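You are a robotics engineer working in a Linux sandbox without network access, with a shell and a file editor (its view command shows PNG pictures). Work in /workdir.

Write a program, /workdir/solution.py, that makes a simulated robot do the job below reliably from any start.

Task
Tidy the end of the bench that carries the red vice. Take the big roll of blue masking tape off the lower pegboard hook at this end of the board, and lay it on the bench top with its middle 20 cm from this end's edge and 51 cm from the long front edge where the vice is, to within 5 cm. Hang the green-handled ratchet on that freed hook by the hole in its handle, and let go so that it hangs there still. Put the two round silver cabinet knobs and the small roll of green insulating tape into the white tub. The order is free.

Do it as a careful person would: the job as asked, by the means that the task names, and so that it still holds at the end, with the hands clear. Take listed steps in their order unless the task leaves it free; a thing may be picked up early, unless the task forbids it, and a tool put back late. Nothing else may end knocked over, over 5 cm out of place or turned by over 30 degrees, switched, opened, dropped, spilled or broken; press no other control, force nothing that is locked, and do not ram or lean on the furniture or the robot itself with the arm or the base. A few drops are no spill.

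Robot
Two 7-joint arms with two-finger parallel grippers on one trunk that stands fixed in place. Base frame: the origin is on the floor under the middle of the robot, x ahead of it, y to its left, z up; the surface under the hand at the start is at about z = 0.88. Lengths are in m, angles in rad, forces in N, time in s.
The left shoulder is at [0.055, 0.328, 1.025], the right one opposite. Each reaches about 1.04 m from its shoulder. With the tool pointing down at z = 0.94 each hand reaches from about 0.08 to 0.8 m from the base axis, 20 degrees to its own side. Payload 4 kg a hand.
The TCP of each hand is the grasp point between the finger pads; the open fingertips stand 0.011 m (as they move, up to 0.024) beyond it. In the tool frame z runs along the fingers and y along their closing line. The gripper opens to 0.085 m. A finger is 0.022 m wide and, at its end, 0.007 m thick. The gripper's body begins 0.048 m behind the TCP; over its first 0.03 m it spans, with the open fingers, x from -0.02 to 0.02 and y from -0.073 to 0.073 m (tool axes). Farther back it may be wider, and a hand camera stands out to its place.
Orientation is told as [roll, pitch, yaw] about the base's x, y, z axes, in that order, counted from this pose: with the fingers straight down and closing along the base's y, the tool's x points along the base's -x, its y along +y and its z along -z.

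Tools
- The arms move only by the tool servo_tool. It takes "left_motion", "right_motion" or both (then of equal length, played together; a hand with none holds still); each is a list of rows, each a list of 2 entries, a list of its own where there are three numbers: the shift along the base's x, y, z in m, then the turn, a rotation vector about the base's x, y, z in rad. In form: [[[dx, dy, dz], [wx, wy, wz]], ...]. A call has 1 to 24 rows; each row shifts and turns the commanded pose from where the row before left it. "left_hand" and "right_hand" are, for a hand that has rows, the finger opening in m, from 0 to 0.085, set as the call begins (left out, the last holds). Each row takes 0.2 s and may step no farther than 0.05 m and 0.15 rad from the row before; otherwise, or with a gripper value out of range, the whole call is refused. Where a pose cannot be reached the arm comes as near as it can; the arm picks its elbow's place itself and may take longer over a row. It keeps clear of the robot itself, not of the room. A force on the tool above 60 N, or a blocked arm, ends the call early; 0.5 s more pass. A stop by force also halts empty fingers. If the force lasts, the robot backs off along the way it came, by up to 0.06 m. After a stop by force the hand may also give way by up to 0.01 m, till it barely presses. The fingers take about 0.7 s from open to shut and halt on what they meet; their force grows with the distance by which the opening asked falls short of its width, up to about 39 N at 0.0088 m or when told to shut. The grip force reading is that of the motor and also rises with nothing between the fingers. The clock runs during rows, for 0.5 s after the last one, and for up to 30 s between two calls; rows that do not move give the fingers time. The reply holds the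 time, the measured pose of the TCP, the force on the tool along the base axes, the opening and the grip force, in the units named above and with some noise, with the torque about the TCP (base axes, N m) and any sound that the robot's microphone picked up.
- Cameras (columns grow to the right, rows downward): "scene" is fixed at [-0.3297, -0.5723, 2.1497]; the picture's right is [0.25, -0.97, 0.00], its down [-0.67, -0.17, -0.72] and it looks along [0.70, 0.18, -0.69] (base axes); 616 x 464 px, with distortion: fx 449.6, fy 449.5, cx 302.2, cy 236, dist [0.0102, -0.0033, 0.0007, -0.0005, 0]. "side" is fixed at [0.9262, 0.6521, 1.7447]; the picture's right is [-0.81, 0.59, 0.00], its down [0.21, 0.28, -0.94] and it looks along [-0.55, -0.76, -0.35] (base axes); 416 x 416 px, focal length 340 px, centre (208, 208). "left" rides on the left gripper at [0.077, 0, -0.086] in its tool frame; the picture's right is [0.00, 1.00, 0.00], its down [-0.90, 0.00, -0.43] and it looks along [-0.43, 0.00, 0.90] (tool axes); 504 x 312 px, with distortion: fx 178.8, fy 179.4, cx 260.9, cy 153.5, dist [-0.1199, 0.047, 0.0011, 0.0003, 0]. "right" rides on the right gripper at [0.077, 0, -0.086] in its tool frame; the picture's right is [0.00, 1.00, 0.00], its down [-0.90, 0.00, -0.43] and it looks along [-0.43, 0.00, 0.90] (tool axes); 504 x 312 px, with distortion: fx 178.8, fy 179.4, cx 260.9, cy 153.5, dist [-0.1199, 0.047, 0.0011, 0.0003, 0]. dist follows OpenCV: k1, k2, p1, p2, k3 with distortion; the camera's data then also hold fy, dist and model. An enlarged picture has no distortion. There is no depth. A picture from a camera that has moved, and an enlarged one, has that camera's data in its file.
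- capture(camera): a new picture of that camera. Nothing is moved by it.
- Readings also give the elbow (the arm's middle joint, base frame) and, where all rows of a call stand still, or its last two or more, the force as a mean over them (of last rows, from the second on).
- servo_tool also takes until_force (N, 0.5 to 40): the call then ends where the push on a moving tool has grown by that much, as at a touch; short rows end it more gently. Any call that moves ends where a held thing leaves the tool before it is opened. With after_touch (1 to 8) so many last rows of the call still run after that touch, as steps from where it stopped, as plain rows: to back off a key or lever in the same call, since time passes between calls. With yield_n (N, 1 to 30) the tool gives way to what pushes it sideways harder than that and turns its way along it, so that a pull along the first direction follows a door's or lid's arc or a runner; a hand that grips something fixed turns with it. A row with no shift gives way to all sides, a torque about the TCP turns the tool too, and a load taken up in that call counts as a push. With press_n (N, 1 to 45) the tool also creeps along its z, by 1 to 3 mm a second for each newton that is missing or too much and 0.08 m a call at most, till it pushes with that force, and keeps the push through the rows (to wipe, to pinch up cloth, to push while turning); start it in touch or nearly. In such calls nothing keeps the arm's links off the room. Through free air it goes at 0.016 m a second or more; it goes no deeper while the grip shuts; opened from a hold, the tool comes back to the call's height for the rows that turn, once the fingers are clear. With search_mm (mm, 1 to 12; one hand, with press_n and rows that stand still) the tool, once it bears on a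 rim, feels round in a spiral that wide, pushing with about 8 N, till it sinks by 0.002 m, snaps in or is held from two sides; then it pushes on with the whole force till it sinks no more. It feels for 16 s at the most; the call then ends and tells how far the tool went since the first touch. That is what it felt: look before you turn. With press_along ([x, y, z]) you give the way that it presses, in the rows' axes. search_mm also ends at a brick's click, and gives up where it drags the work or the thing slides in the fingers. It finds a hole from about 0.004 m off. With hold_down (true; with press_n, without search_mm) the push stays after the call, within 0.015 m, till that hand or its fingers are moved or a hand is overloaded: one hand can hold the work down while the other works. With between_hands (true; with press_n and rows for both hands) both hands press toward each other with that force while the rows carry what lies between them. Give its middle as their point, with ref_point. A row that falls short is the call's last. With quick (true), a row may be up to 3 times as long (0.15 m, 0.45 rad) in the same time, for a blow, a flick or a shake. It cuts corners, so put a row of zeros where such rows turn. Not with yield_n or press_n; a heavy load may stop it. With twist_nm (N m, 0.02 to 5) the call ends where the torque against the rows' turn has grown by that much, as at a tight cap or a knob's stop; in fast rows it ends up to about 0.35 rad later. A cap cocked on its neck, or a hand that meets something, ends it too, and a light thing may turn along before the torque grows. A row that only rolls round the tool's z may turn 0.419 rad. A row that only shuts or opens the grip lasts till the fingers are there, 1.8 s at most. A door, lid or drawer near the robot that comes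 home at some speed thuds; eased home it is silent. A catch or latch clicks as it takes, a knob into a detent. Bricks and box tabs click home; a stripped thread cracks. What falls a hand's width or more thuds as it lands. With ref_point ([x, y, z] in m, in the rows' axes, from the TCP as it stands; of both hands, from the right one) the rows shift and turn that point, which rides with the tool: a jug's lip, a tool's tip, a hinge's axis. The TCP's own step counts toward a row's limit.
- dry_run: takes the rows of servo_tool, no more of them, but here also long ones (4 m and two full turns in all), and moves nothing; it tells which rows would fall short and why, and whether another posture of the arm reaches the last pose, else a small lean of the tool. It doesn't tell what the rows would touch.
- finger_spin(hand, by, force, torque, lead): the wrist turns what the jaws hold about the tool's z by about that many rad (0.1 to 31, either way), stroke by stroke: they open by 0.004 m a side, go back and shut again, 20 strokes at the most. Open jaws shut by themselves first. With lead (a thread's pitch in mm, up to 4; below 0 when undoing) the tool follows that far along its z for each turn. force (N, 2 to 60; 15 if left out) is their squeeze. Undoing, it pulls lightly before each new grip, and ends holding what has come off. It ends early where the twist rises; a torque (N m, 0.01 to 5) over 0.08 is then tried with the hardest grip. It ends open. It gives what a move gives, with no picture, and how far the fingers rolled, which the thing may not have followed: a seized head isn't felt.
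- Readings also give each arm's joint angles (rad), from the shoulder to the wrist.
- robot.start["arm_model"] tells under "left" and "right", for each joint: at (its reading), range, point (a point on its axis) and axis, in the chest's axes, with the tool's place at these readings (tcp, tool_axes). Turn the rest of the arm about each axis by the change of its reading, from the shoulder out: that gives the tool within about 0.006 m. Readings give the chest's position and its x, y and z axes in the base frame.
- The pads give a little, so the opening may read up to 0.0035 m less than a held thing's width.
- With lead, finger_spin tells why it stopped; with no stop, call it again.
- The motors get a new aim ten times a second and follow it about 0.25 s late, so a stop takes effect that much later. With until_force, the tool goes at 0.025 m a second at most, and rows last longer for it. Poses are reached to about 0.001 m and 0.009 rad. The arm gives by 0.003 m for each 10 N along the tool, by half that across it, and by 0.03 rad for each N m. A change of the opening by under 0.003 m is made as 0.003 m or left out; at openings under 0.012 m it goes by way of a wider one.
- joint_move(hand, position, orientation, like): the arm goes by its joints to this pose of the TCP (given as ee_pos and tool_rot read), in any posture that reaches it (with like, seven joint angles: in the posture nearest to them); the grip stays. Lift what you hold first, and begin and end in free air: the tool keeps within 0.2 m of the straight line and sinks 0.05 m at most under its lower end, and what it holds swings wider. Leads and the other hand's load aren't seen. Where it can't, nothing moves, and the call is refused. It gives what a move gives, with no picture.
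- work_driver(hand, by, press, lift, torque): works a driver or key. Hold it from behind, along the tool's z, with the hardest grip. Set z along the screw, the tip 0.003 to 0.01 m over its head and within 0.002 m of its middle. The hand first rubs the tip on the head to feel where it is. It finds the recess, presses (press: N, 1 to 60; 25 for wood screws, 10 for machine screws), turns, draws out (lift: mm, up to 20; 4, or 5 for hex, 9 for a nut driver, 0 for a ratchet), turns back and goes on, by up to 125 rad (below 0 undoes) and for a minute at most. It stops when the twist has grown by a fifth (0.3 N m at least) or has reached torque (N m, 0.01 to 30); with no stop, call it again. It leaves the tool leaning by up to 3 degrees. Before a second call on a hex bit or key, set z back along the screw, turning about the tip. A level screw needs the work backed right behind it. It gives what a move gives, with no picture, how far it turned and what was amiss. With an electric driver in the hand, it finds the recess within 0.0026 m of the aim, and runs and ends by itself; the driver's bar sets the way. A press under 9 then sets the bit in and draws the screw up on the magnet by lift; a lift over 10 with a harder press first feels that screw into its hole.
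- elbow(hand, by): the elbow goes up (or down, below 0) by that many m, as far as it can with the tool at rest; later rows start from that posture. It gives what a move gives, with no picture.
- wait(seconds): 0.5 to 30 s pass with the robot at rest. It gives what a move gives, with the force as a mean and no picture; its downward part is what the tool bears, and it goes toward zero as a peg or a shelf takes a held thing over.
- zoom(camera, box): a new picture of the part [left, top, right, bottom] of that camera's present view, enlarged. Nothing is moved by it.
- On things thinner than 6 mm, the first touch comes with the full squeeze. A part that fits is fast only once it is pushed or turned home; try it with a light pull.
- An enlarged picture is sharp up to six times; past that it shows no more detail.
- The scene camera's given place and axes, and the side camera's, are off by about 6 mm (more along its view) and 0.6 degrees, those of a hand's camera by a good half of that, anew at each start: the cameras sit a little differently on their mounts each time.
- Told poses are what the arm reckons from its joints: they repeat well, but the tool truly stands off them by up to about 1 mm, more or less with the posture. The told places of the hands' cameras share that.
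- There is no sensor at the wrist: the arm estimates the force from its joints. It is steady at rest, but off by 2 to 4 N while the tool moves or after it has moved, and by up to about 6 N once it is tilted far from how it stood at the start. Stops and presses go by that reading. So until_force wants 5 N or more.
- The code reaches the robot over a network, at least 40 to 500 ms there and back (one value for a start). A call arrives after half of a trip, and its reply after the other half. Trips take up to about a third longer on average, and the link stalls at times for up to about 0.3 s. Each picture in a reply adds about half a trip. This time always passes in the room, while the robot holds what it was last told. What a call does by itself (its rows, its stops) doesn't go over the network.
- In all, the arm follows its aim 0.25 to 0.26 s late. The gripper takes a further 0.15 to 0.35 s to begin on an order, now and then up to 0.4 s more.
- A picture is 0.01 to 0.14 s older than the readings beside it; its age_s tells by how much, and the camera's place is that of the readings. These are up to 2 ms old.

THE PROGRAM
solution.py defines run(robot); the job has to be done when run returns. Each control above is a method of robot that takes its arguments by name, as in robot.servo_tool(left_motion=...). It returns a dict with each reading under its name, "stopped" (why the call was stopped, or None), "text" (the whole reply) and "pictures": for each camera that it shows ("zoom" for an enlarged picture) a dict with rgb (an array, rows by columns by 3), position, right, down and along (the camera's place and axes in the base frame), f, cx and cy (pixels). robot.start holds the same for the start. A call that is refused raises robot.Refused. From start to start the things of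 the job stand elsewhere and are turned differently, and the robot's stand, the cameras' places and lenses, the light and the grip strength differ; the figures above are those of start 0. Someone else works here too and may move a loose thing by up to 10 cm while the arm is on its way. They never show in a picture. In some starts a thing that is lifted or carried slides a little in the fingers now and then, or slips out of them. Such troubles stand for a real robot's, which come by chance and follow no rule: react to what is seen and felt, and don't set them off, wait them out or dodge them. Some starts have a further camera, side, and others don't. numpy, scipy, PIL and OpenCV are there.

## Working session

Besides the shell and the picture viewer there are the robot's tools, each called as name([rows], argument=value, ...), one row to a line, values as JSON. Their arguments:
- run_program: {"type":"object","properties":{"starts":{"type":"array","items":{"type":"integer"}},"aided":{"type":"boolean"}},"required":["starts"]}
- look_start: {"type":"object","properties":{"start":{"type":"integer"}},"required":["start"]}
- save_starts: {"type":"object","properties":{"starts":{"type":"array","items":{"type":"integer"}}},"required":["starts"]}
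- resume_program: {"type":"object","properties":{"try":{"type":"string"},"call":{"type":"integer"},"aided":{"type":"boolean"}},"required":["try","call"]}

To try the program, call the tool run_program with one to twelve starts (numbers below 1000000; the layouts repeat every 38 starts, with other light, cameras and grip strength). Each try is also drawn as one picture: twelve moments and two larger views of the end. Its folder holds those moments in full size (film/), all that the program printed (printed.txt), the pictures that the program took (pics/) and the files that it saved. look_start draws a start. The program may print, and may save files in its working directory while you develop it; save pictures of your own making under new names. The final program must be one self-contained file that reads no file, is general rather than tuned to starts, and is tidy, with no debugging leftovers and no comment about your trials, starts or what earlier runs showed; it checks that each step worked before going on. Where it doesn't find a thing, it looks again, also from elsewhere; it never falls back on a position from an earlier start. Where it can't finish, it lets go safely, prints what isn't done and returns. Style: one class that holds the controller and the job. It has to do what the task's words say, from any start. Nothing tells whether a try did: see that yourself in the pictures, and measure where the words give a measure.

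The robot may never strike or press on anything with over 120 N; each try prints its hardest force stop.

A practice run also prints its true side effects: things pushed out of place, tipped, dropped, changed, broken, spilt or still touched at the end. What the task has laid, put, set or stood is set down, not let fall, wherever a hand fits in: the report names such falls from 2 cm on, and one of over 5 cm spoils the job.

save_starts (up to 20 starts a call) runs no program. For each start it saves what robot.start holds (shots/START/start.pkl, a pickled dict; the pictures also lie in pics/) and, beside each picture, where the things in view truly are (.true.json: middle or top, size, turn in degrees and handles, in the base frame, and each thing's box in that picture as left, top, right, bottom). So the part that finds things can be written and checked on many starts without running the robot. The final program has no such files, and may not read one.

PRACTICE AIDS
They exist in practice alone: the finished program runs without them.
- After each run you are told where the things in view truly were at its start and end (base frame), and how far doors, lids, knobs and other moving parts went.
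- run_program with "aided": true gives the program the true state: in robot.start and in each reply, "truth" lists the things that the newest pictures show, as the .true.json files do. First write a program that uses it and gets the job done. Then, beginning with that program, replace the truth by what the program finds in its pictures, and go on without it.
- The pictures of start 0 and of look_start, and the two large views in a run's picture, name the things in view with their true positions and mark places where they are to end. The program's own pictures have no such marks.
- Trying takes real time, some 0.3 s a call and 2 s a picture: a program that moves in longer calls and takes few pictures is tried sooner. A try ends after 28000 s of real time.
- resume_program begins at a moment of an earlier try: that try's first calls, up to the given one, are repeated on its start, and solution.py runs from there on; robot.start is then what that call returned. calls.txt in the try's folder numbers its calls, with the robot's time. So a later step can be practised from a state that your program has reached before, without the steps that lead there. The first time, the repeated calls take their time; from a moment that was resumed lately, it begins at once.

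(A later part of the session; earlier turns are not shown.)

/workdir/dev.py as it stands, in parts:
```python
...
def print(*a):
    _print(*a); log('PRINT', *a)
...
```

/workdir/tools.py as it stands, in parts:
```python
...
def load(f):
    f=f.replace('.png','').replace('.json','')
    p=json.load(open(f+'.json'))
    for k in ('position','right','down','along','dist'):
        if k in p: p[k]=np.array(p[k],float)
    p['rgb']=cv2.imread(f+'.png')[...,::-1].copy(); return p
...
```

```bash
cd /workdir && sed -n 421,700p main.py
```

```text
        return cv2.erode(mask, np.ones((7, 7)))

    def match(self, views, kind, frame, span, cell, angles=(0.0,), count=1):
        """The best (score, pose) pairs of a thing lying in the frame's xy plane, within span of its origin."""
        margin = int(np.ceil(RADIUS[kind] / cell))
        nx, ny = (int(np.ceil(s / cell)) + margin for s in np.broadcast_to(span, 2))
        x, y = np.meshgrid(np.arange(-nx, nx + 1) * cell, np.arange(-ny, ny + 1) * cell)
        maps = {layer[:2]: [0, 0] for layer in LOOKS[kind]}
        for view in views:
            pixel = norm(view['camera'][:3, 3] - frame[:3, 3]) / view['f']
            colours, mask = self.colours(view, max(0.7, 0.35 * cell / pixel)), self.uncovered(view)
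            for (name, height), sums in maps.items():
                points = apply(frame, np.dstack([x, y, np.full_like(x, height)]))
                facing = (unit(points - view['camera'][:3, 3]) @ frame[:3, 2]) ** 12
                weight = facing * cv2.erode(sample(view, mask, points), np.ones((3, 3)))
                sums[0] += weight * cue(sample(view, colours, points), name, cell)
                sums[1] += weight

        def correlate(image, kernel):
            full = cv2.filter2D(image.astype(np.float32), -1, kernel.astype(np.float32))
            return full[margin:-margin, margin:-margin]

        near = np.s_[ny - margin:ny + margin + 1, nx - margin:nx + margin + 1]
        scores = []
        for angle in angles:
            spun = (x[near] + 1j * y[near]) * np.exp(-1j * angle)
            scores.append(0)
            for name, height, share, outline, sizes in LOOKS[kind]:
                total, weight = maps[name, height]
                mean, kernel = total / (weight + 1e-4), template(outline, sizes, spun.real, spun.imag, cell)
                if name == 'edge':
                    kernel = kernel * np.exp(2j * angle)
                fit = correlate(mean.real, kernel.real) + (name == 'edge' and correlate(mean.imag, kernel.imag))
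                seen = correlate(weight / (weight + 1e-4), abs(kernel))
                scores[-1] += share * fit / np.maximum(seen, 0.6 * abs(kernel).sum())
        best, which = np.max(scores, axis=0), np.argmax(scores, axis=0)
        x, y = x[margin:-margin, margin:-margin], y[margin:-margin, margin:-margin]
        found = []
        for _ in range(count):
            at = np.unravel_index(best.argmax(), best.shape)
            found.append((best[at], frame @ pose((x[at], y[at], 0), angles[which[at]] * UP)))
            best[np.hypot(x - x[at], y - y[at]) < 0.028] = -1
        return found

    def refine(self, views, kind, guess, span=0.012):
        """The score and the exact pose of a thing that lies about at the guess."""
        if kind not in SYMMETRY:
            return self.match(views, kind, guess, span, 0.001)[0]
        guess = self.match(views, kind, guess, span, 0.002, np.arange(-3, 4) * 0.04)[0][1]
        return self.match(views, kind, guess, 0.002, 0.001, np.arange(-2, 3) * 0.012)[0]

    @staticmethod
    def trace(views, frame, strokes, span):
        """Shifts the frame until the strokes in its xy plane, and their mirror images, lie on edges.

        The span is across, upward and in depth as seen. Gives the edges' strength and the shifted frame."""
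        lines = [np.linspace(a, b, 2 + int(norm(np.subtract(b, a)) / 0.0008)) * (side, 1)
                 for stroke in strokes for a, b in zip(stroke, stroke[1:]) for side in (-1, 1)]
        starts, ends = (np.pad(np.vstack([line[part] for line in lines]), ((0, 0), (0, 1)))
                        for part in (np.s_[:-1], np.s_[1:]))
        ray = unit(frame[:3, 3] - np.mean([view['camera'][:3, 3] for view in views], axis=0))
        basis = np.array([frame[:3, 0], unit(np.cross(ray, frame[:3, 0])), 2.5 * ray])
        span = np.divide(span, (1, 1, 2.5))
        for step, blur in ((0.0007, 2.0), (0.00025, 1.2), (0.0001, 1.0)):
            shifts = np.array(list(itertools.product(*(np.arange(-s, s + step / 2, step) for s in span)))) @ basis
            strength = 0
            for view in views:
                smooth = cv2.GaussianBlur(view['rgb'].astype(np.float32), (0, 0), blur)
                along = unit(project(view, apply(frame, ends)) - project(view, apply(frame, starts)))
                points = apply(frame, (starts + ends) / 2) + shifts[:, None]
                across = sum(weight[:, None] * sample(view, cv2.Sobel(smooth, cv2.CV_32F, *order) / 8, points)
                             for weight, order in ((along[:, 1], (1, 0)), (-along[:, 0], (0, 1))))
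                strength = strength + np.log1p(np.minimum(norm(across, axis=-1), 30) / 2).mean(1) / len(views)
            frame, span = pose(shifts[strength.argmax()]) @ frame, (1.5 * step, 1.5 * step, 2.5 * step)
        return strength.max(), frame

    def station(self, eye, target, heading=TO_BOARD):
        """The tool's pose that shows the target from eye, in the part of the picture that is free of the hand."""
        along = pose(turn=-heading * UP)[:3, :3] @ unit(np.subtract(target, eye))
        lean, bank = np.arcsin(along[0]) + 0.14, np.arctan2(along[1], -along[2])
        return tool_pose(eye, heading, lean, bank) @ pose(-self.lens_pose[:3, 3])

    def calibrate(self, views):
        """Finds how the camera sits on its mount, and its colour cast, from the wood of the bench top."""
        def on_bench(view, pixels, mount):
            camera = view['told'] @ mount
            rays = np.c_[(pixels - view['centre']) / view['f'], np.ones(len(pixels))] @ camera[:3, :3].T
            return camera[:2, 3] + rays[:, :2] * (BENCH - camera[2, 3]) / rays[:, 2:]

        def mismatch(error):
            mount = pose(error[:3], error[3:])
            return np.concatenate([(on_bench(a, p, mount) - on_bench(b, q, mount)).ravel()
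                                   for a, p, b, q in pairs])

        sift, matcher = cv2.SIFT_create(600, contrastThreshold=0.008), cv2.BFMatcher(crossCheck=True)
        features, pairs = [], []
        for view in views:
            keys, codes = sift.detectAndCompute(cv2.GaussianBlur(view['rgb'][..., 0], (0, 0), 0.8), None)
            if len(keys) > 5:
                features.append((view, np.array([key.pt for key in keys]), codes))
        for (a, p, a_codes), (b, q, b_codes) in itertools.combinations(features, 2):
            i, j = np.array([(m.queryIdx, m.trainIdx) for m in matcher.match(a_codes, b_codes)]).T
            near = norm(on_bench(a, p[i], self.mount) - on_bench(b, q[j], self.mount), axis=1) < 0.025
            if near.sum() > 5:
                pairs.append((a, p[i[near]], b, q[j[near]]))
        if len(pairs) < len(views):
            raise RuntimeError('the bench top is not seen well enough')
        error = np.zeros(6)
        for scale in (0.004, 0.0015, 0.0007):
            error = least_squares(mismatch, error, loss='cauchy', f_scale=scale, x_scale=0.003).x
        self.mount = pose(error[:3], error[3:])
        for view in views:
            view['camera'] = view['told'] @ self.mount
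        pixels = np.log(np.vstack([view['rgb'][::4, ::4].reshape(-1, 3) for view in views]) + 6.0)
        warmth = pixels[:, 0] - pixels[:, 2]
        wood = pixels[(warmth > np.median(warmth)) & (pixels[:, 0] > np.median(pixels[:, 0]))]
        self.cast = np.median(wood - wood[:, :1], axis=0) - (0, -0.36, -0.82)

    def find_corner(self, views):
        """The bench top's corner, from the lines where its wood ends."""
        x, y = np.meshgrid(np.arange(0, 0.9, 0.002), np.arange(-0.65, 0.05, 0.002))
        points = np.dstack([x, y, np.full_like(x, BENCH)])
        maps = np.array([sample(view, self.colours(view), points, np.nan) for view in views])
        seen = np.isfinite(maps).sum(0)
        mean = np.nansum(maps, axis=0) / np.maximum(seen, 1)

        def edge(woodiness, seen):
            profile = np.percentile(woodiness, 75, axis=0)
            profile = np.maximum(profile, profile.max() - 1)
            covered = seen.mean(0) > 0.5
            rise = np.convolve((profile[3:] - profile[:-3]) * (covered[3:] & covered[:-3]), (1, 1, 1), 'same')
            if rise.max() < 0.3:
                raise RuntimeError("the bench's edges are not found")
            return rise.argmax()

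        end = edge((mean @ (2, 0, -1))[25:240, :230], seen[25:240, :230, 0] > 0)
        beside_vice = np.s_[:150:-1, end + 105:]
        front = edge((mean @ (1, 0, -1))[beside_vice].T, seen[beside_vice][..., 0].T > 0)
        return np.array([x[0, end] + 0.003, y[-1 - front, 0] - 0.003, BENCH])

    def find_things(self, views):
        """What lies on the bench, outside the tub."""
        middle, span = pose(self.corner + (0.33, -0.34, 0)), (0.34, 0.35)
        things = []
        for kind, wanted in self.expected().items():
            angles = np.arange(0, SYMMETRY.get(kind, 0.01), 0.1)
            cell = 0.002 if kind == 'knob' else 0.004
            rough = self.match(views, kind, middle, span, cell, angles, 8 if kind == 'knob' else 2)
            fits = [self.refine(views, kind, place, 0.006) for _, place in rough
                    if not any(self.overlap(kind, place, *thing) for thing in things)]
            for score, place in sorted(fits, key=lambda fit: -fit[0]):
                if score > MATCH[kind] and wanted > 0 and not any(self.overlap(kind, place, *t) for t in things):
                    things.append((kind, place))
                    wanted -= 1
        return things

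    def expected(self):
        counts = Counter(tub=1, ratchet=int(not self.hung), roll=int(self.roll_down), tape=1, knob=2)
        return counts - Counter(kind for kind, _ in self.in_tub + [self.held or ('', None)])

    @staticmethod
    def overlap(kind, place, other, other_place):
        """Whether a find is only a part of another thing, or of what the tub holds."""
        local = apply(inv(other_place) @ place, [(0, 0, 0.008)])
        if other == 'tub':
            return (abs(local[0, :2]) < (0.075, 0.061)).all()
        return min(distance(local, solid)[0] for solid in SOLIDS[other]) < 0.008

    def survey(self):
        """Looks over the whole end of the bench and notes where its things lie."""
        stations = [(0.46, -0.40, 0, 0, 1.0), (0.46, -0.22, 0, 0, TO_BOARD), (0.30, -0.22, 0, 0, TO_BOARD),
                    (0.30, -0.40, 0, 0, TO_BOARD), (0.30, -0.58, 0, -0.06, TO_BOARD),
                    (0.44, -0.57, 0.02, -0.07, TO_BOARD), (0.56, -0.55, 0.06, -0.08, TO_BOARD),
                    (0.60, -0.40, 0.06, 0, TO_BOARD), (0.61, -0.22, 0.07, 0, TO_BOARD),
                    (0.46, -0.40, 0, 0, TO_BOARD)]
        views = []
        for x, y, dx, dy, heading in stations:
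            target = (x + dx, y + dy, BENCH)
            (self.move if views or self.corner is None else self.travel)(
                self.station((x, y, BENCH + 0.39), target, heading))
            views.append(self.look(target, 2))
        if self.corner is None:
            self.calibrate(views)
            self.corner = self.find_corner(views)
        self.things = self.find_things(views)

    # ---------------------------------------------------------------- planning

    def places(self, kind):
        return [place for other, place in self.things if other == kind]

    def the(self, kind):
        if not self.places(kind):
            raise RuntimeError(f'the {kind} is not found')
        return self.places(kind)[0]

    def obstacles(self, but=None):
        """(pose, solid) of the furniture and of all known things, but for the one at this pose."""
        things = self.things + [(kind, tub @ spot) for tub in self.places('tub') for kind, spot in self.in_tub]
        return ([(pose(self.corner), solid) for solid in FURNITURE]
                + [(place, solid) for kind, place in things if place is not but for solid in SOLIDS[kind]])

    @staticmethod
    def body(opening, held=None):
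        """Points of the hand and its load, in the tool's frame."""
        load = [apply(inv(held[1]), skin(SOLIDS[held[0]], 0.012))] if held else []
        return np.vstack([hand_points(opening)] + load)

    @staticmethod
    def gaps(tools, points, obstacles):
        """The room between the points, carried to each pose, and each obstacle."""
        points = points.astype(np.float32)
        return np.array([distance(apply((inv(frame) @ tools).astype(np.float32), points), solid).min(-1)
                         for frame, solid in obstacles]).T

    @staticmethod
    def holds(kind):
        """The ways to hold a thing, as poses of the tool in its frame."""
        leans, grips = {
            'tape': ((0, 0.2, -0.2, 0.35, -0.35), [(0, 0.022, 0.005, 0), (0, -0.022, 0.005, 0)]),
            'roll': ((0.3, 0), [(0, 0.047, 0.005, 0), (0, -0.047, 0.005, 0)]),
            'knob': ((0, 0.25, -0.25, 0.5, -0.5), [(0, 0, 0.014, 0)]),
            'ratchet': ((0, 0.3, -0.3), [(0.0275, 0, 0.0035, 0), (0.0275, 0, 0.0035, np.pi)]),
        }[kind]
        return [backed(tool_pose((x, y, z + 0.011 * abs(np.sin(lean))), heading, lean), 0.024)
                @ pose((-0.008 * np.sin(lean) * (kind != 'knob'), 0, 0))
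                for lean in leans for x, y, z, heading in grips]

    @staticmethod
    def turned(place, count=24):
        return [place @ pose(turn=angle * UP) for angle in np.arange(count) * 2 * np.pi / count]

    def rank(self, places, costs, hold, points, obstacles):
        """(cost, place, way out) for the places that the hand can reach with this hold, the best first."""
        def crowding(gaps):
            return np.exp(-np.maximum(gaps, -0.02) / 0.004).sum(1)

        tools = np.array(places) @ hold
        near = [(frame, solid) for frame, solid in obstacles
                if distance(apply(inv(frame), tools[:, :3, 3]), solid).min() < 0.3]
        twist = wrap(np.arctan2(tools[:, 1, 0], tools[:, 0, 0]) - bearing(tools[:, :3, 3].T)) + 0.8
        costs = costs + 0.02 * twist ** 2 + 0.6 * (1 + tools[:, 2, 2])
        order = np.argsort(costs + crowding(self.gaps(tools, points, near)))
        picks = np.array(list(itertools.islice((i for i in order if reachable(tools[i])), 80)), int)
        plans = []
        for exits, extra in ((-tools[:, :3, 2], 0), (np.tile(UP, (len(tools), 1)), 0.05)):
            usable = [i for i in picks if reachable(pose(HOVER * exits[i]) @ tools[i])]
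            if usable:
                gaps = np.min([self.gaps(np.array([pose(back * exits[i]) for i in usable]) @ tools[usable], points, near)
                               for back in np.linspace(0, HOVER, 9)], axis=0)
                plans += [(costs[i] + crowd + extra, places[i], HOVER * exits[i])
                          for i, crowd, gap in zip(usable, crowding(gaps), gaps.min(1)) if gap > -0.003]
        return sorted(plans, key=lambda plan: plan[0])

    def tub_places(self, kind, tub):
        """(pose, cost) of the spots in the tub; the cost tells how badly the other knobs then fit in."""
        def spots(of):
            grid = itertools.product(*(np.union1d(ticks, np.negative(ticks)) for ticks in TUB_SPOTS[of]))
            return [spot for spot in grid if np.hypot(*spot) < 0.05]

        def squeeze(filled, knobs):
            free = [spot for spot in overhung if all(
                np.hypot(spot[0] - x, spot[1] - y) > (0.039 if other == 'knob' else 0.053) for other, (x, y) in filled)]
            return knobs and min((overhung[spot] + squeeze(filled + [('knob', spot)], knobs - 1) for spot in free),
                                 default=4)

        overhung = {}
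        for x, y in spots('knob'):
            column = apply(tub, [(x, y, z) for z in np.arange(0.05, 0.25, 0.01)]) - self.corner
            room = min(distance(column, solid).min() for solid in FURNITURE)
            overhung[x, y] = min(3, np.exp((0.015 - room) / 0.012))
        filled = [(other, spot[:2, 3]) for other, spot in self.in_tub]
        knobs = max(0, 2 - [other for other, _ in filled + [(kind, None)]].count('knob'))
        return [(tub @ pose((x, y, TUB_FLOOR)), squeeze(filled + [(kind, (x, y))], knobs) - 25 * np.hypot(x, y))
                for x, y in spots(kind)]

    def bench_places(self, angles):
        """Poses all over the part of the bench that lies between the vice and the pegboard."""
        return [pose(self.corner + (x, y, 0), angle * UP) for x in np.arange(0.06, 0.46, 0.035)
                for y in np.arange(-0.58, -0.22, 0.035) for angle in angles]
```

```bash
cd /workdir && sed -n 701,1100p main.py; cat dev.py mk.py e.py
```

```text
    def destinations(self, kind):
        """The poses where a thing of this kind may be set down, and what speaks against each."""
        if kind == 'ratchet':
            keep_free = [(pose(self.corner + ROLL_GOAL), solid) for solid in SOLIDS['roll']]
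            points = self.body(OPENINGS[kind][0], (kind, HANGING_HOLD))
            places = self.bench_places(np.pi / 2 + np.array((-0.3, 0, 0.3)))
            costs = np.array([0.3 * abs(place[0, 0]) + abs(place[0, 3] - 0.5) for place in places])
            obstacles = self.obstacles(*self.places(kind)) + keep_free
            options = [(place, cost) for cost, place, _ in self.rank(places, costs, HANGING_HOLD, points, obstacles)]
        elif kind == 'roll':
            shifts = itertools.product((-0.024, -0.012, 0, 0.012, 0.024), repeat=2)
            options = [(place, 25 * np.hypot(x, y)) for x, y in shifts
                       for place in self.turned(pose(self.corner + ROLL_GOAL + (x, y, 0)))]
        else:
            options = [(place, cost) for spot, cost in self.tub_places(kind, self.the('tub'))
                       for place in self.turned(spot)]
        if not options:
            raise RuntimeError(f'there is no room for the {kind}')
        return [place for place, _ in options], np.array([cost for _, cost in options])

    def plan_put(self, kind, hold, destinations, source=None):
        points = self.body(OPENINGS[kind][3], (kind, hold))
        return self.rank(*destinations, hold, points, self.obstacles(source))

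    def plan_pick(self, kind, place, hold):
        stances = [place] if kind in SYMMETRY else self.turned(place)
        return self.rank(stances, 0, hold, self.body(OPENINGS[kind][0]), self.obstacles(place))

    # ---------------------------------------------------------------- handling

    def spot(self, kind, place):
        """Looks at a thing from where the hand is; gives its pose, or None if it is not there."""
        view = self.look(place[:3, 3] + 0.015 * UP, 3 if RADIUS[kind] < 0.05 else 2)
        score, seen = self.refine([view], kind, place, 0.03)
        return seen if score > CLOSE_MATCH[kind] else None

    def confirm(self, kind, place):
        """The exact pose of a thing that should still lie at this place."""
        seen = self.spot(kind, place)
        if seen is None or norm((seen - place)[:3, 3]) > 0.006 or norm(turn_between(place, seen)) > 0.06:
            raise RuntimeError(f'the {kind} is not where it was seen before')
        return seen

    def grasp(self, kind, hold, target):
        """Moves in with open fingers and shuts them on the thing."""
        opening, least, most, _ = OPENINGS[kind]
        outside = self.aim
        if self.move(target, touch=8) and norm((self.aim - target)[:3, 3]) > 0.003:
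            trouble = f'the fingers touched something on their way to the {kind}'
        elif not least < self.set_fingers(0) < most:
            trouble = f'the fingers did not shut on the {kind}'
        else:
            self.held = (kind, hold)
            return
        self.set_fingers(opening)
        self.move(outside)
        raise RuntimeError(trouble)

    def pick(self, kind, place, hold, stance, way_out):
        self.travel(pose(way_out) @ stance @ hold, OPENINGS[kind][0])
        target = self.confirm(kind, stance) @ hold
        self.grasp(kind, hold, target)
        self.things = [thing for thing in self.things if thing[1] is not place]
        self.move(pose(way_out) @ target, step=0.02)

    def fetch(self, kind):
        """Takes a thing from the bench with the hold that leaves most room there and where it is to go."""
        place, destinations, plans = self.the(kind), self.destinations(kind), []
        for hold in self.holds(kind):
            for cost, *pick in self.plan_pick(kind, place, hold)[:1]:
                plans += [(cost + put[0], hold, *pick) for put in self.plan_put(kind, hold, destinations, place)[:1]]
        if not plans:
            raise RuntimeError(f'there is no room to move the {kind}')
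        self.pick(kind, place, *min(plans, key=lambda plan: plan[0])[1:])

    def put(self, destinations, into=None):
        """Sets the held thing down, on the bench or into the tub at that pose; gives where it then lies."""
        kind, hold = self.held
        plans = self.plan_put(kind, hold, destinations)
        if not plans:
            raise RuntimeError(f'there is no room to set the {kind} down')
        _, place, way_out = plans[0]
        self.travel(pose(way_out) @ place @ hold)
        if into is not None:
            place = self.confirm('tub', into) @ inv(into) @ place
        target = place @ hold
        self.move(target, pose(-0.004 * UP) @ target, touch=6)
        if (self.tool() - target)[2, 3] > (0.014 if into is None else 0.022):
            self.move(pose(way_out) @ target)
            raise RuntimeError(f'something is in the way of the {kind}')
        self.held = None
        self.set_fingers(max(OPENINGS[kind][3], self.reading['right_opening'] + 0.007))
        self.move(pose(way_out) @ target, step=0.02)
        seen = self.spot(kind, place)
        if seen is None:
            raise RuntimeError(f'the {kind} is not seen where it was set down')
        return seen

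    def shift(self, kind):
        """Takes a thing to its place on the bench."""
        if not self.held:
            self.fetch(kind)
        place = self.put(self.destinations(kind))
        self.things.append((kind, place))

    # ---------------------------------------------------------------- the job

    def stow(self, kind):
        if not self.held:
            self.fetch(kind)
        tub = self.the('tub')
        place = self.put(self.destinations(kind), tub)
        self.in_tub.append((kind, inv(tub) @ place))

    def find_roll(self):
        """The pose of the roll on its hook."""
        middle, views = self.corner + ROLL_AREA, []
        for offset in ((-0.06, 0.2, 0.01), (-0.02, 0.2, -0.06), (-0.1, 0.2, -0.06)):
            self.travel(tool_pose(middle + offset, TO_BOARD + 0.2, 1.67), OPENINGS['roll'][0])
            views.append(self.look(middle, 3))
        fits = [self.match(views, 'roll', pose(middle + (0, depth, 0), (-np.pi / 2, 0, 0)), 0.025, 0.001)[0]
                for depth in np.arange(-0.04, -0.01, 0.002)]
        score, place = max(fits, key=lambda fit: fit[0])
        if score < MATCH['roll']:
            raise RuntimeError('the roll is not found on its hook')
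        return place

    def unhook_roll(self):
        """Takes the roll by its near wall, and lifts it along the hook and over its upturned tips."""
        place = self.find_roll()
        grip = tool_pose(place[:3, 3] + (-0.047, 0.0295, -0.0055), TO_BOARD, np.radians(110))
        self.travel(pose((0, 0.06, 0)) @ grip)
        self.grasp('roll', inv(place) @ grip, grip)
        self.roll_down = True
        lifts = (0, 0.004, 0.0075), (-0.002, 0.032, 0.0125), (-0.004, 0.042, 0.0365), (-0.004, 0.117, 0.0385)
        if self.move(*(pose(lift) @ grip for lift in lifts), touch=20):
            raise RuntimeError('the roll caught on its hook')

    def roll_laid(self):
        return any(norm(place[:3, 3] - self.corner - ROLL_GOAL) < 0.04 for place in self.places('roll'))

    def ratchet_ready(self):
        """The plan to take the ratchet for hanging, if it lies right for that and clear of the roll's place."""
        place = self.the('ratchet')
        goal = apply(inv(place), [self.corner + ROLL_GOAL + 0.01 * UP])
        clear = self.roll_down or min(distance(goal, solid)[0] for solid in SOLIDS['ratchet']) > 0.085
        plans = self.plan_pick('ratchet', place, HANGING_HOLD) if clear and place[1, 0] > 0.85 else []
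        return plans[0][1:] if plans and plans[0][0] < 0.9 else None

    def lay_roll(self):
        if not self.roll_down:
            if self.held or not self.ratchet_ready():
                self.shift('ratchet')
            self.unwind()
            self.unhook_roll()
        self.shift('roll')

    def over_tip(self, tip, height, slope, swing, offset=(0, 0)):
        """The tool's pose that has the lower mouth of the ratchet's hole this high over the prong's tip.

        The hole's axis rises by slope, and the ratchet is swung about the prong toward the robot."""
        mouth = tip @ pose((0, height, 0), (0, swing, 0)) @ pose(turn=(slope - PRONG_SLOPE, 0, 0))
        mouth = mouth[:, [2, 0, 1, 3]] * (-1, -1, 1, 1)
        return mouth @ pose((*offset, 0.0105)) @ inv(HOLE) @ self.held[1]

    def find_prong(self, slope, swing):
        """The frame of the near prong's tip, seen over the held ratchet from three places."""
        guess, views = pose(self.corner + PRONG_AREA, (PRONG_SLOPE, 0, 0)), []
        stand = self.over_tip(guess, 0, slope, swing) @ pose((-0.05, 0, -0.055))
        while not reachable(pose((0.05, 0, 0)) @ stand):
            stand = pose((-0.01, 0, 0)) @ stand
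        for shift in ((0.05, 0, 0), (-0.05, 0, 0), (0, 0, 0.01)):
            self.travel(pose(shift) @ stand)
            views.append(self.look(guess[:3, 3] - 0.008 * UP, 6))
        strength, prongs = self.trace(views, guess, PRONG_STROKES, (0.007, 0.007, 0.012))
        if strength < 1.3:
            raise RuntimeError("the hook's prongs are not found")
        return prongs @ pose((-PRONG_GAP / 2, 0, 0))

    def find_hole(self):
        """Notes how the ratchet sits in the fingers; gives how far its hole is from where it was."""
        hole = self.tool() @ inv(self.held[1]) @ HOLE
        view = self.look(hole[:3, 3] + 0.005 * hole[:3, 2], 6)
        strength, seen = self.trace([view], hole @ pose(turn=np.pi / 2 * UP), HANDLE_STROKES, (0.006, 0.016, 0.012))
        if strength < 1.5:
            raise RuntimeError("the ratchet's handle is not where it should be in the hand")
        pinch = (self.tool() @ pose((0, 0, 0.016)))[:3, 3]
        swivel = np.cross(unit(hole[:3, 3] - pinch), unit(seen[:3, 3] - pinch))
        seen[:3, :3] = pose(turn=swivel)[:3, :3] @ hole[:3, :3]
        self.held = ('ratchet', HOLE @ inv(seen) @ self.tool())
        return seen[:3, 3] - hole[:3, 3]

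    def settle(self, target):
        """Moves to the target and takes out what the arm lacks at the ratchet's hole."""
        self.move(target, step=0.01)
        hole = inv(self.held[1]) @ HOLE
        self.move(pose((target @ hole - self.tool() @ hole)[:3, 3]) @ self.aim)
        return self.aim @ inv(target)

    def thread(self):
        """Lowers the ratchet's hole over the near prong, and gives the frame of that prong's tip."""
        guess = pose(self.corner + PRONG_AREA - (PRONG_GAP / 2, 0, 0), (PRONG_SLOPE, 0, 0))
        stances = sorted(itertools.product(np.radians((60, 58, 56, 54)), np.radians(range(0, 45, 5))),
                         key=lambda stance: stance[1] - 3 * stance[0])
        slope, swing = next((s for s in stances if reachable(self.over_tip(guess, 0.012, *s))), stances[-1])
        tip = self.find_prong(slope, swing)
        for offset in ((0, 0), (0.0025, 0), (-0.0025, 0), (0, 0.0025), (0, -0.0025)):
            self.move(backed(self.over_tip(tip, 0.012, slope, swing), 0.04))
            self.find_hole()
            self.move(self.over_tip(tip, 0.01, slope, swing, offset), step=0.02)
            self.find_hole()
            lack = self.settle(self.over_tip(tip, 0.004, slope, swing, offset))
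            self.move(lack @ self.over_tip(tip, -0.007, slope, swing, offset), step=0.003)
            hold = self.held[1]
            if self.find_hole() @ tip[:3, 1] < 0.003:
                self.held = ('ratchet', hold)
                self.move(lack @ self.over_tip(tip, -0.013, slope - 0.03, swing, offset), step=0.003)
                if self.caught():
                    self.move(lack @ self.over_tip(tip, -0.016, np.radians(51), swing), step=0.003, touch=8)
                    return tip
            self.move(self.over_tip(tip, 0.012, slope, swing), step=0.01)
        raise RuntimeError('the hole does not go over the prong')

    def caught(self):
        """Whether the prong holds the ratchet back when the hand draws it away a little."""
        start = self.aim
        away = (self.tool() @ inv(self.held[1]))[:3, 0]
        held_back = self.move(pose(0.009 * away) @ start, step=0.0015, touch=6)
        self.move(start)
        return held_back

    def check_hanging(self, tip):
        """Waits until two looks show the ratchet at rest below the prong."""
        place = pose(tip[:3, 3] - 0.01 * UP, (-np.pi / 4, 0, 0)) @ pose(turn=np.pi / 2 * UP) @ inv(HOLE)
        for _ in range(6):
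            self.robot.wait(seconds=2)
            last = place
            score, place = self.refine([self.look(place[:3, 3], 2)], 'ratchet', place, 0.03)
            if score < CLOSE_MATCH['ratchet']:
                place = last
            elif norm((place - last)[:3, 3]) < 0.002:
                self.hung = True
                return
        raise RuntimeError('the ratchet is not seen hanging still')

    def hang_ratchet(self):
        if not self.held:
            if not self.ratchet_ready():
                self.shift('ratchet')
            plan = self.ratchet_ready()
            if not plan:
                raise RuntimeError('the ratchet does not lie right to be taken for hanging')
            self.unwind()
            self.pick('ratchet', self.the('ratchet'), HANGING_HOLD, *plan)
        tip = self.thread()
        self.held = None
        self.set_fingers(0.036)
        self.move(self.aim @ pose((0.012, 0, -0.06)), self.aim @ pose((0.012, 0, -0.09)), step=0.015)
        self.check_hanging(tip)

    def stowed(self, kind):
        return [other for other, _ in self.in_tub].count(kind)

    def work(self):
        steps = [('the green tape in the tub', lambda: self.stowed('tape'), lambda: self.stow('tape')),
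                 ('a knob in the tub', lambda: self.stowed('knob'), lambda: self.stow('knob')),
                 ('the second knob in the tub', lambda: self.stowed('knob') > 1, lambda: self.stow('knob')),
                 ('the blue roll at its place', self.roll_laid, self.lay_roll),
                 ('the ratchet on the hook', lambda: self.hung, self.hang_ratchet)]
        stale = True
        for name, done, step in steps:
            for _ in range(TRIES):
                try:
                    if stale:
                        self.unwind()
                        self.survey()
                        stale = False
                    if done():
                        break
                    step()
                except (RuntimeError, self.robot.Refused) as trouble:
                    print(f'Trouble with {name}: {trouble}.')
                    stale = True


def run(robot):
    BenchJob(robot).work()


# ======================= dev only =======================
import pickle, time, traceback
LOG = []; STATE = None; EXPERIMENT = None
def log(*a):
    LOG.append(' '.join(str(x) for x in a))
def f3(p): return '(' + ' '.join('%.4f' % x for x in p) + ')'
def show(T):
    return f3(T[:3, 3]) + ' yaw %.1f' % np.degrees(np.arctan2(T[1, 0], T[0, 0]))
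def showt(T):
    return f3(T[:3, 3]) + ' hlb ' + str(np.degrees(tool_angles(T)).round().tolist())
class Dev(BenchJob):
    def __init__(self, robot):
        if 'right' not in robot.start.get('pictures', {}):
            robot.start['pictures'] = robot.capture(camera='right')['pictures']
        super().__init__(robot); self.views = []; self.states = []
    def follow(self, poses, opening=None, touch=None):
        try: return super().follow(poses, opening, touch)
        finally:
            r = self.reading
            log('  mv t=%.1f' % r['clock'], showt(self.tool()), 'err', ((self.tool() - poses[-1])[:3, 3] * 1000).round(1), 'w', r['right_opening'], 'F', r['right_contact_force'], 'q', np.round(r['right_joint angles'], 1).tolist(), 'el %.2f' % r['right_elbow'][2], (r['stopped'] or '')[:90], r['text'][:300] if norm((self.tool() - poses[-1])[:3, 3]) > 0.012 and not r['stopped'] else '')
    def look(self, target, zoom):
        v = super().look(target, zoom); v['tool'] = self.tool(); v['target'] = np.array(target); self.views.append(v); return v
    def spot(self, kind, place):
        ref = self.refine; out = []
        self.refine = lambda *a: (out.append(ref(*a)), out[-1])[1]
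        try: return super().spot(kind, place)
        finally:
            del self.refine; log('SPOT', kind, 'view', len(self.views) - 1, 'score %.2f' % out[0][0], show(out[0][1]), 'shift', ((out[0][1] - place)[:2, 3] * 1000).round(1))
            self.views[-1]['spot'] = (kind, place)
    def survey(self, *a):
        super().survey(*a); log('SURVEY corner', f3(self.corner), *[k + show(p) for k, p in self.things], 'tub:', [k for k, _ in self.in_tub])
    def find_roll(self):
        p = super().find_roll(); log('ROLL', f3(p[:3, 3] - self.corner)); return p
    def trace(self, views, frame, strokes, span):
        sc, F = BenchJob.trace(views, frame, strokes, span); log('TRACE', 'prong' if len(views) > 1 else 'cap', 'view', len(self.views) - 1, '%.2f' % sc, f3(F[:3, 3]), 'shift', ((F - frame)[:3, 3] * 1000).round(1)); return sc, F
    def caught(self):
        r = super().caught(); log('CAUGHT', r); return r
    def check_hanging(self, tip):
        ref = self.refine
        def f(*a):
            r = ref(*a); log('HANG view', len(self.views) - 1, 'score %.2f' % r[0], show(r[1])); return r
        self.refine = f
        try: return super().check_hanging(tip)
        finally: del self.refine
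    def snap(self, name):
        st = {k: v for k, v in self.__dict__.items() if k not in ('robot', 'views', 'states', 'lens', 'reading')}
        self.states.append((name, self.reading['clock'], pickle.loads(pickle.dumps(st)))); log('STEP', name, 't', self.reading['clock'])
for _n in ('stow', 'shift', 'unhook_roll', 'hang_ratchet', 'put', 'pick', 'thread'):
    def _w(n=_n):
        def f(self, *a):
            self.snap(n + ' ' + ' '.join(x for x in a if isinstance(x, str))); return getattr(BenchJob, n)(self, *a)
        return f
    setattr(Dev, _n, _w())
_print = print
def print(*a):
    _print(*a); log('PRINT', *a)
def finish(job):
    job.snap('end')
    open('log.txt', 'w').write('\n'.join(LOG) + '\n')
    pickle.dump({'views': job.views, 'states': job.states, 'mount': job.mount, 'cast': job.cast, 'corner': job.corner}, open('dev.pkl', 'wb'))
def run(robot):
    job = Dev(robot)
    if STATE: job.__dict__.update(pickle.loads(bytes.fromhex(STATE)))
    try: (EXPERIMENT or Dev.work)(job)
    except Exception: print(traceback.format_exc()[-900:])
    finish(job)
# mk.py [run_dir state_index|-] [experiment.py]  -> solution.py
import sys,pickle
src=open('main.py').read()+open('dev.py').read()
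a=sys.argv[1:]
if a and a[0].startswith('runs'):
    d=pickle.load(open(a[0]+'/dev.pkl','rb'))
    if len(a)<2: print([(i,s[0],s[1]) for i,s in enumerate(d['states'])]); sys.exit()
    name,t,st=d['states'][int(a[1])]
    calls=[l.split() for l in open(a[0]+'/calls.txt') if l[0].isdigit()]
    print('state',name,t,'-> call',[c[0] for c in calls if float(c[1])<=t+0.25][-1])
    src+='\nSTATE=%r\n'%pickle.dumps(st).hex(); a=a[2:]
for f in a: src+='\n'+open(f).read()
open('solution.py','w').write(src)
def EXPERIMENT(j):
    j.reading=j.robot.wait(seconds=0.5); j.aim=j.tool()
    def tr(tag):
        r=j.robot.capture(camera='scene'); th=r['truth']; th=th['things'] if isinstance(th,dict) else th
        t=[t for t in th if t['name']=='ratchet']; w=j.robot.wait(seconds=0.5)
        print(tag,t and (t[0]['centre'],t[0]['tilt'],t[0]['handles']),'tcp',w['right_ee_pos'],'F',w['right_contact_force'])
    def go(T,step):
        P=way(j.aim,T,step=step); P=[j.aim]+P
        j.reading=j.robot.servo_tool(right_motion=[[(b-a)[:3,3].tolist(),turn_between(a,b).tolist()] for a,b in zip(P,P[1:])]); j.aim=T
        if j.reading['stopped']: print(j.reading['stopped'][:80]); j.aim=j.tool(); return True
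    tr('start'); j.set_fingers(0.008)
    n=np.array([0,0.72,0.69]); P=np.array([0.3925,-0.7015,1.6495]); TP=lambda p: tool_pose(p,TO_BOARD,np.radians(88))
    j.move(TP((0.3925,-0.60,1.665))); j.move(TP(P+0.022*n),step=0.02)
    for d in (0.006,0,-0.006,-0.012,-0.018,-0.024,-0.029,-0.033):
        s=go(TP(P+d*n),0.002); tr(d)
        if s: break
    j.robot.zoom(camera='scene',box=[450,160,520,230])
    go(TP((0.3925,-0.60,1.675)),0.02); tr('end')
```

resume_program(try="runs/026_start0", call=141, aided=true)

```text
start 0: the program ran to its end; ended at 365 s after 35 calls; force stops 0; side effects: none; picture: runs/027_start0/film.png
truly, at the start (base frame, m): masking tape middle [0.402, -0.794, 1.591], turned -11.0 degrees; ratchet middle [0.469, -0.521, 0.896], turned 169.0 degrees; bottom right pegboard hook top [0.402, -0.761, 1.629], turned 180.0 degrees; insulating tape middle [0.371, -0.331, 0.889], turned -139.0 degrees; weighing tub inside top [0.5, -0.383, 0.883], turned -84.0 degrees; cabinet knob middle [0.448, -0.197, 0.892], turned 44.0 degrees; cabinet knob middle [0.223, -0.349, 0.892], turned 155.0 degrees; weighing tub middle [0.5, -0.383, 0.905], turned -84.0 degrees; vice jaw middle [0.34, -0.097, 0.958], slid to 0.0 (shut 0.0, open 0.064); vice screw handle middle [0.316, -0.007, 0.93], turned to 0.0 degrees (shut 0.0, open 3840.0); bench grinder wheels middle [0.77, -0.43, 1.005], turned to 0.0 degrees (shut 0.0, open 180.0)
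truly, at the end (base frame, m): masking tape middle [0.398, -0.621, 0.892], turned -73.0 degrees; ratchet middle [0.39, -0.675, 1.566], turned 91.0 degrees; bottom right pegboard hook top [0.402, -0.761, 1.629], turned 180.0 degrees; insulating tape middle [0.503, -0.357, 0.893], turned -68.0 degrees; weighing tub inside top [0.5, -0.383, 0.883], turned -84.0 degrees; cabinet knob middle [0.495, -0.426, 0.896], turned -55.0 degrees; cabinet knob middle [0.535, -0.413, 0.896], turned -140.0 degrees; cross screwdriver middle [0.402, -0.799, 1.788], turned -124.0 degrees; rubber mallet middle [0.733, -0.8, 1.73], turned 89.0 degrees; vice screw handle middle [0.316, -0.007, 0.93], turned to 0.0 degrees (shut 0.0, open 3840.0)
truly, parts that move: vice jaw slides from 0 (shut) to 64 (open) mm: 0 at the start, 0 to 0 on the way, 0 at the end; vice screw handle turns from 0 (shut) to 3840 (open) degrees: 0 at the start, 0 to 0 on the way, 0 at the end; bench grinder wheels turns from 0 (shut) to 180 (open) degrees: 0 at the start, 0 to 0 on the way, 0 at the end; bench grinder switch turns from -7 (shut) to 7 (open) degrees: -7 at the start, -7 to -7 on the way, -7 at the end
start ([0.392, -0.663, 1.581], 47, [[0.392, -0.702, 1.617]]) tcp [0.3933, -0.536, 1.5862] F [1.9, 2.3, 3.6]
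0.006 ([0.392, -0.663, 1.581], 47, [[0.392, -0.702, 1.617]]) tcp [0.3918, -0.694, 1.6568] F [2.5, 7.0, 8.9]
0 ([0.391, -0.663, 1.581], 47, [[0.392, -0.702, 1.617]]) tcp [0.3914, -0.694, 1.6566] F [4.9, 14.0, 16.1]
-0.006 ([0.39, -0.672, 1.568], 49, [[0.39, -0.711, 1.605]]) tcp [0.3922, -0.703, 1.6468] F [2.3, 6.6, 4.0]
-0.012 ([0.39, -0.672, 1.568], 49, [[0.39, -0.711, 1.605]]) tcp [0.392, -0.7029, 1.6465] F [4.1, 12.9, 12.7]
-0.018 ([0.39, -0.672, 1.568], 49, [[0.39, -0.711, 1.605]]) tcp [0.3918, -0.703, 1.6463] F [4.1, 21.6, 18.1]
-0.024 ([0.39, -0.673, 1.568], 49, [[0.39, -0.711, 1.605]]) tcp [0.3917, -0.7029, 1.6459] F [4.5, 27.8, 25.0]
-0.029 ([0.39, -0.673, 1.567], 50, [[0.39, -0.711, 1.604]]) tcp [0.3915, -0.703, 1.6456] F [5.4, 32.3, 29.4]
-0.033 ([0.39, -0.674, 1.566], 50, [[0.39, -0.712, 1.604]]) tcp [0.3912, -0.7033, 1.6457] F [5.5, 37.7, 31.8]
end ([0.39, -0.675, 1.566], 51, [[0.39, -0.712, 1.604]]) tcp [0.3913, -0.6079, 1.6702] F [3.6, 2.9, 3.1]
```

View /workdir/runs/027_start0/film.png

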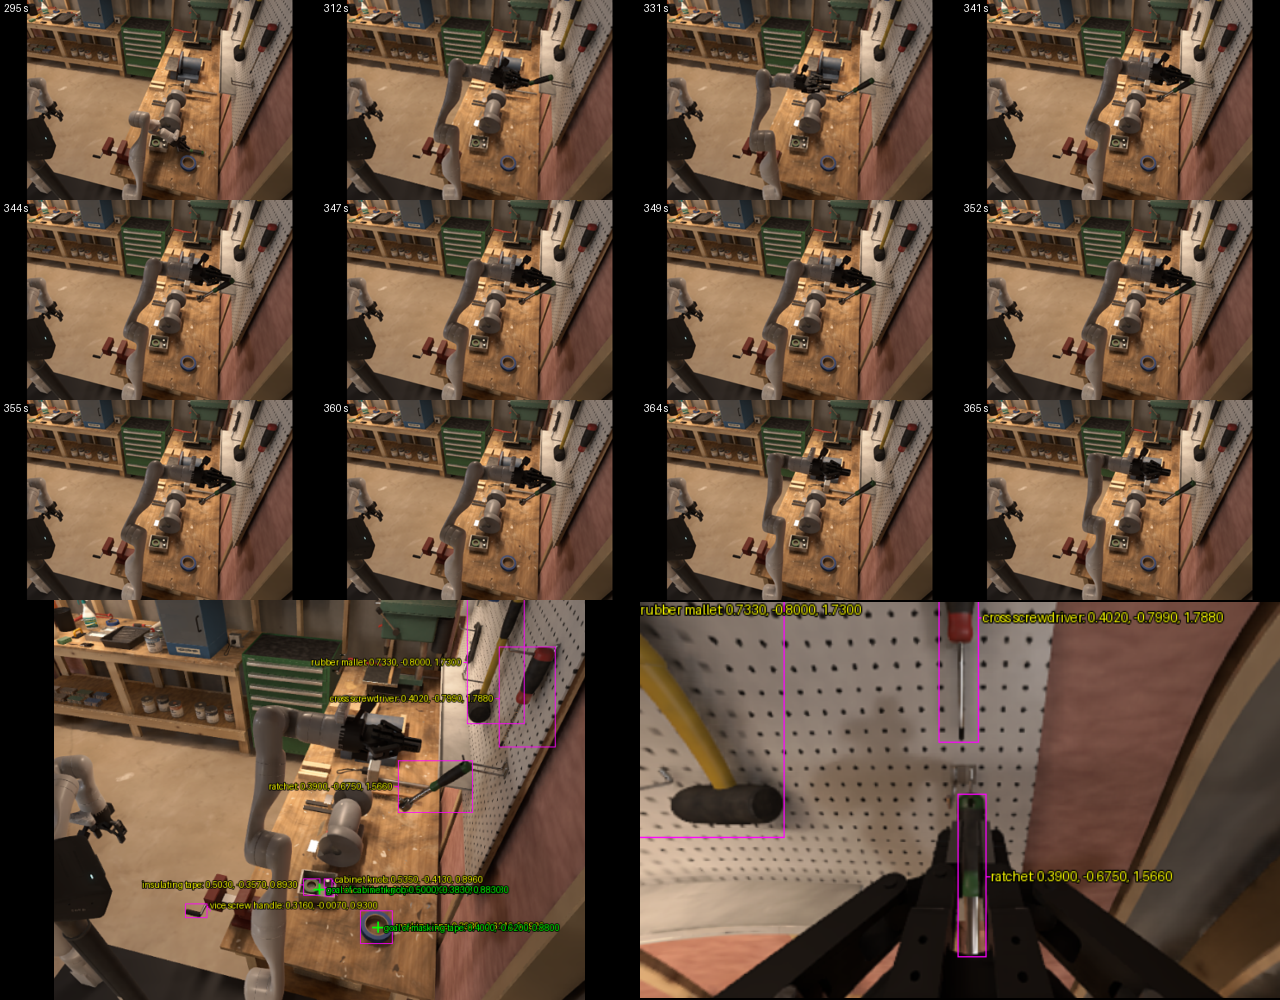

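```bash
cd /workdir && ls runs/027_start0 runs/027_start0/pics | head -60; tail -30 runs/027_start0/log.txt
```

```text
runs/027_start0:
calls.txt
dev.pkl
film
film.png
log.txt
pics
printed.txt
solution.py

runs/027_start0/pics:
171_zoom.json
171_zoom.png
172_right.json
172_right.png
174_scene.json
174_scene.png
180_scene.json
180_scene.png
183_scene.json
183_scene.png
186_scene.json
186_scene.png
189_scene.json
189_scene.png
192_scene.json
192_scene.png
195_scene.json
195_scene.png
198_scene.json
198_scene.png
201_scene.json
201_scene.png
203_zoom.json
203_zoom.png
205_scene.json
205_scene.png
PRINT start ([0.392, -0.663, 1.581], 47, [[0.392, -0.702, 1.617]]) tcp [0.3933, -0.536, 1.5862] F [1.9, 2.3, 3.6]
  mv t=335.4 (0.3934 -0.5360 1.5862) hlb [-90.0, 94.0, -0.0] err [0. 0. 0.] w 0.0078 F [1.8, 2.3, 3.6] q [0.4, 0.1, 0.2, 1.0, 1.7, 1.8, -1.1] el 1.44  
  mv t=337.2 (0.3920 -0.6005 1.6648) hlb [-90.0, 88.0, 0.0] err [-0.5 -0.5 -0.2] w 0.0078 F [1.6, 3.2, 3.3] q [0.1, 0.4, 0.2, 0.1, 1.4, 1.6, -0.6] el 1.41  
  mv t=339.0 (0.3915 -0.6866 1.6651) hlb [-90.0, 88.0, 0.0] err [-1.  -0.9  0.4] w 0.0078 F [2.5, 1.6, 2.0] q [-0.1, 0.4, 0.2, 0.1, 1.3, 1.5, -0.5] el 1.41  
PRINT 0.006 ([0.392, -0.663, 1.581], 47, [[0.392, -0.702, 1.617]]) tcp [0.3918, -0.694, 1.6568] F [2.5, 7.0, 8.9]
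PRINT 0 ([0.391, -0.663, 1.581], 47, [[0.392, -0.702, 1.617]]) tcp [0.3914, -0.694, 1.6566] F [4.9, 14.0, 16.1]
PRINT -0.006 ([0.39, -0.672, 1.568], 49, [[0.39, -0.711, 1.605]]) tcp [0.3922, -0.703, 1.6468] F [2.3, 6.6, 4.0]
PRINT -0.012 ([0.39, -0.672, 1.568], 49, [[0.39, -0.711, 1.605]]) tcp [0.392, -0.7029, 1.6465] F [4.1, 12.9, 12.7]
PRINT -0.018 ([0.39, -0.672, 1.568], 49, [[0.39, -0.711, 1.605]]) tcp [0.3918, -0.703, 1.6463] F [4.1, 21.6, 18.1]
PRINT -0.024 ([0.39, -0.673, 1.568], 49, [[0.39, -0.711, 1.605]]) tcp [0.3917, -0.7029, 1.6459] F [4.5, 27.8, 25.0]
PRINT -0.029 ([0.39, -0.673, 1.567], 50, [[0.39, -0.711, 1.604]]) tcp [0.3915, -0.703, 1.6456] F [5.4, 32.3, 29.4]
PRINT -0.033 ([0.39, -0.674, 1.566], 50, [[0.39, -0.712, 1.604]]) tcp [0.3912, -0.7033, 1.6457] F [5.5, 37.7, 31.8]
PRINT end ([0.39, -0.675, 1.566], 51, [[0.39, -0.712, 1.604]]) tcp [0.3913, -0.6079, 1.6702] F [3.6, 2.9, 3.1]
STEP end t 363.7
```

View /workdir/runs/027_start0/pics/203_zoom.png

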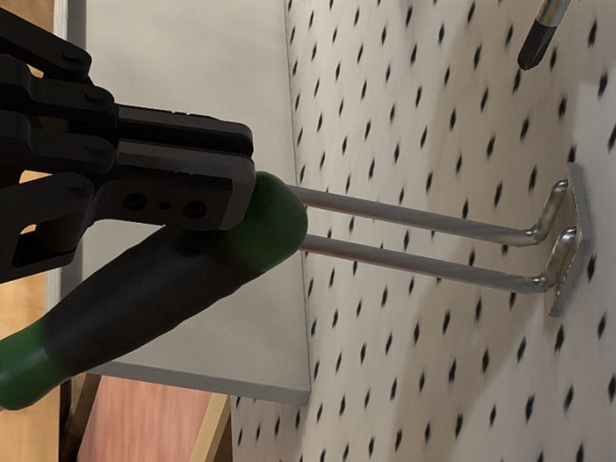

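```bash
cd /workdir && cat start0/pics/000_scene.true.json 2>/dev/null | head -c 3000; ls start0/pics; python3 - <<'E'
import json,glob
f=glob.glob('shots/0/**/*scene*.true.json',recursive=True); print(f)
for t in json.load(open(f[0])):
    print(t)
E
```

```text
000_left.json
000_left.png
000_right.json
000_right.png
000_scene.json
000_scene.png
000_side.json
000_side.png
['shots/0/pics/000_scene.true.json']
time_s
things
```

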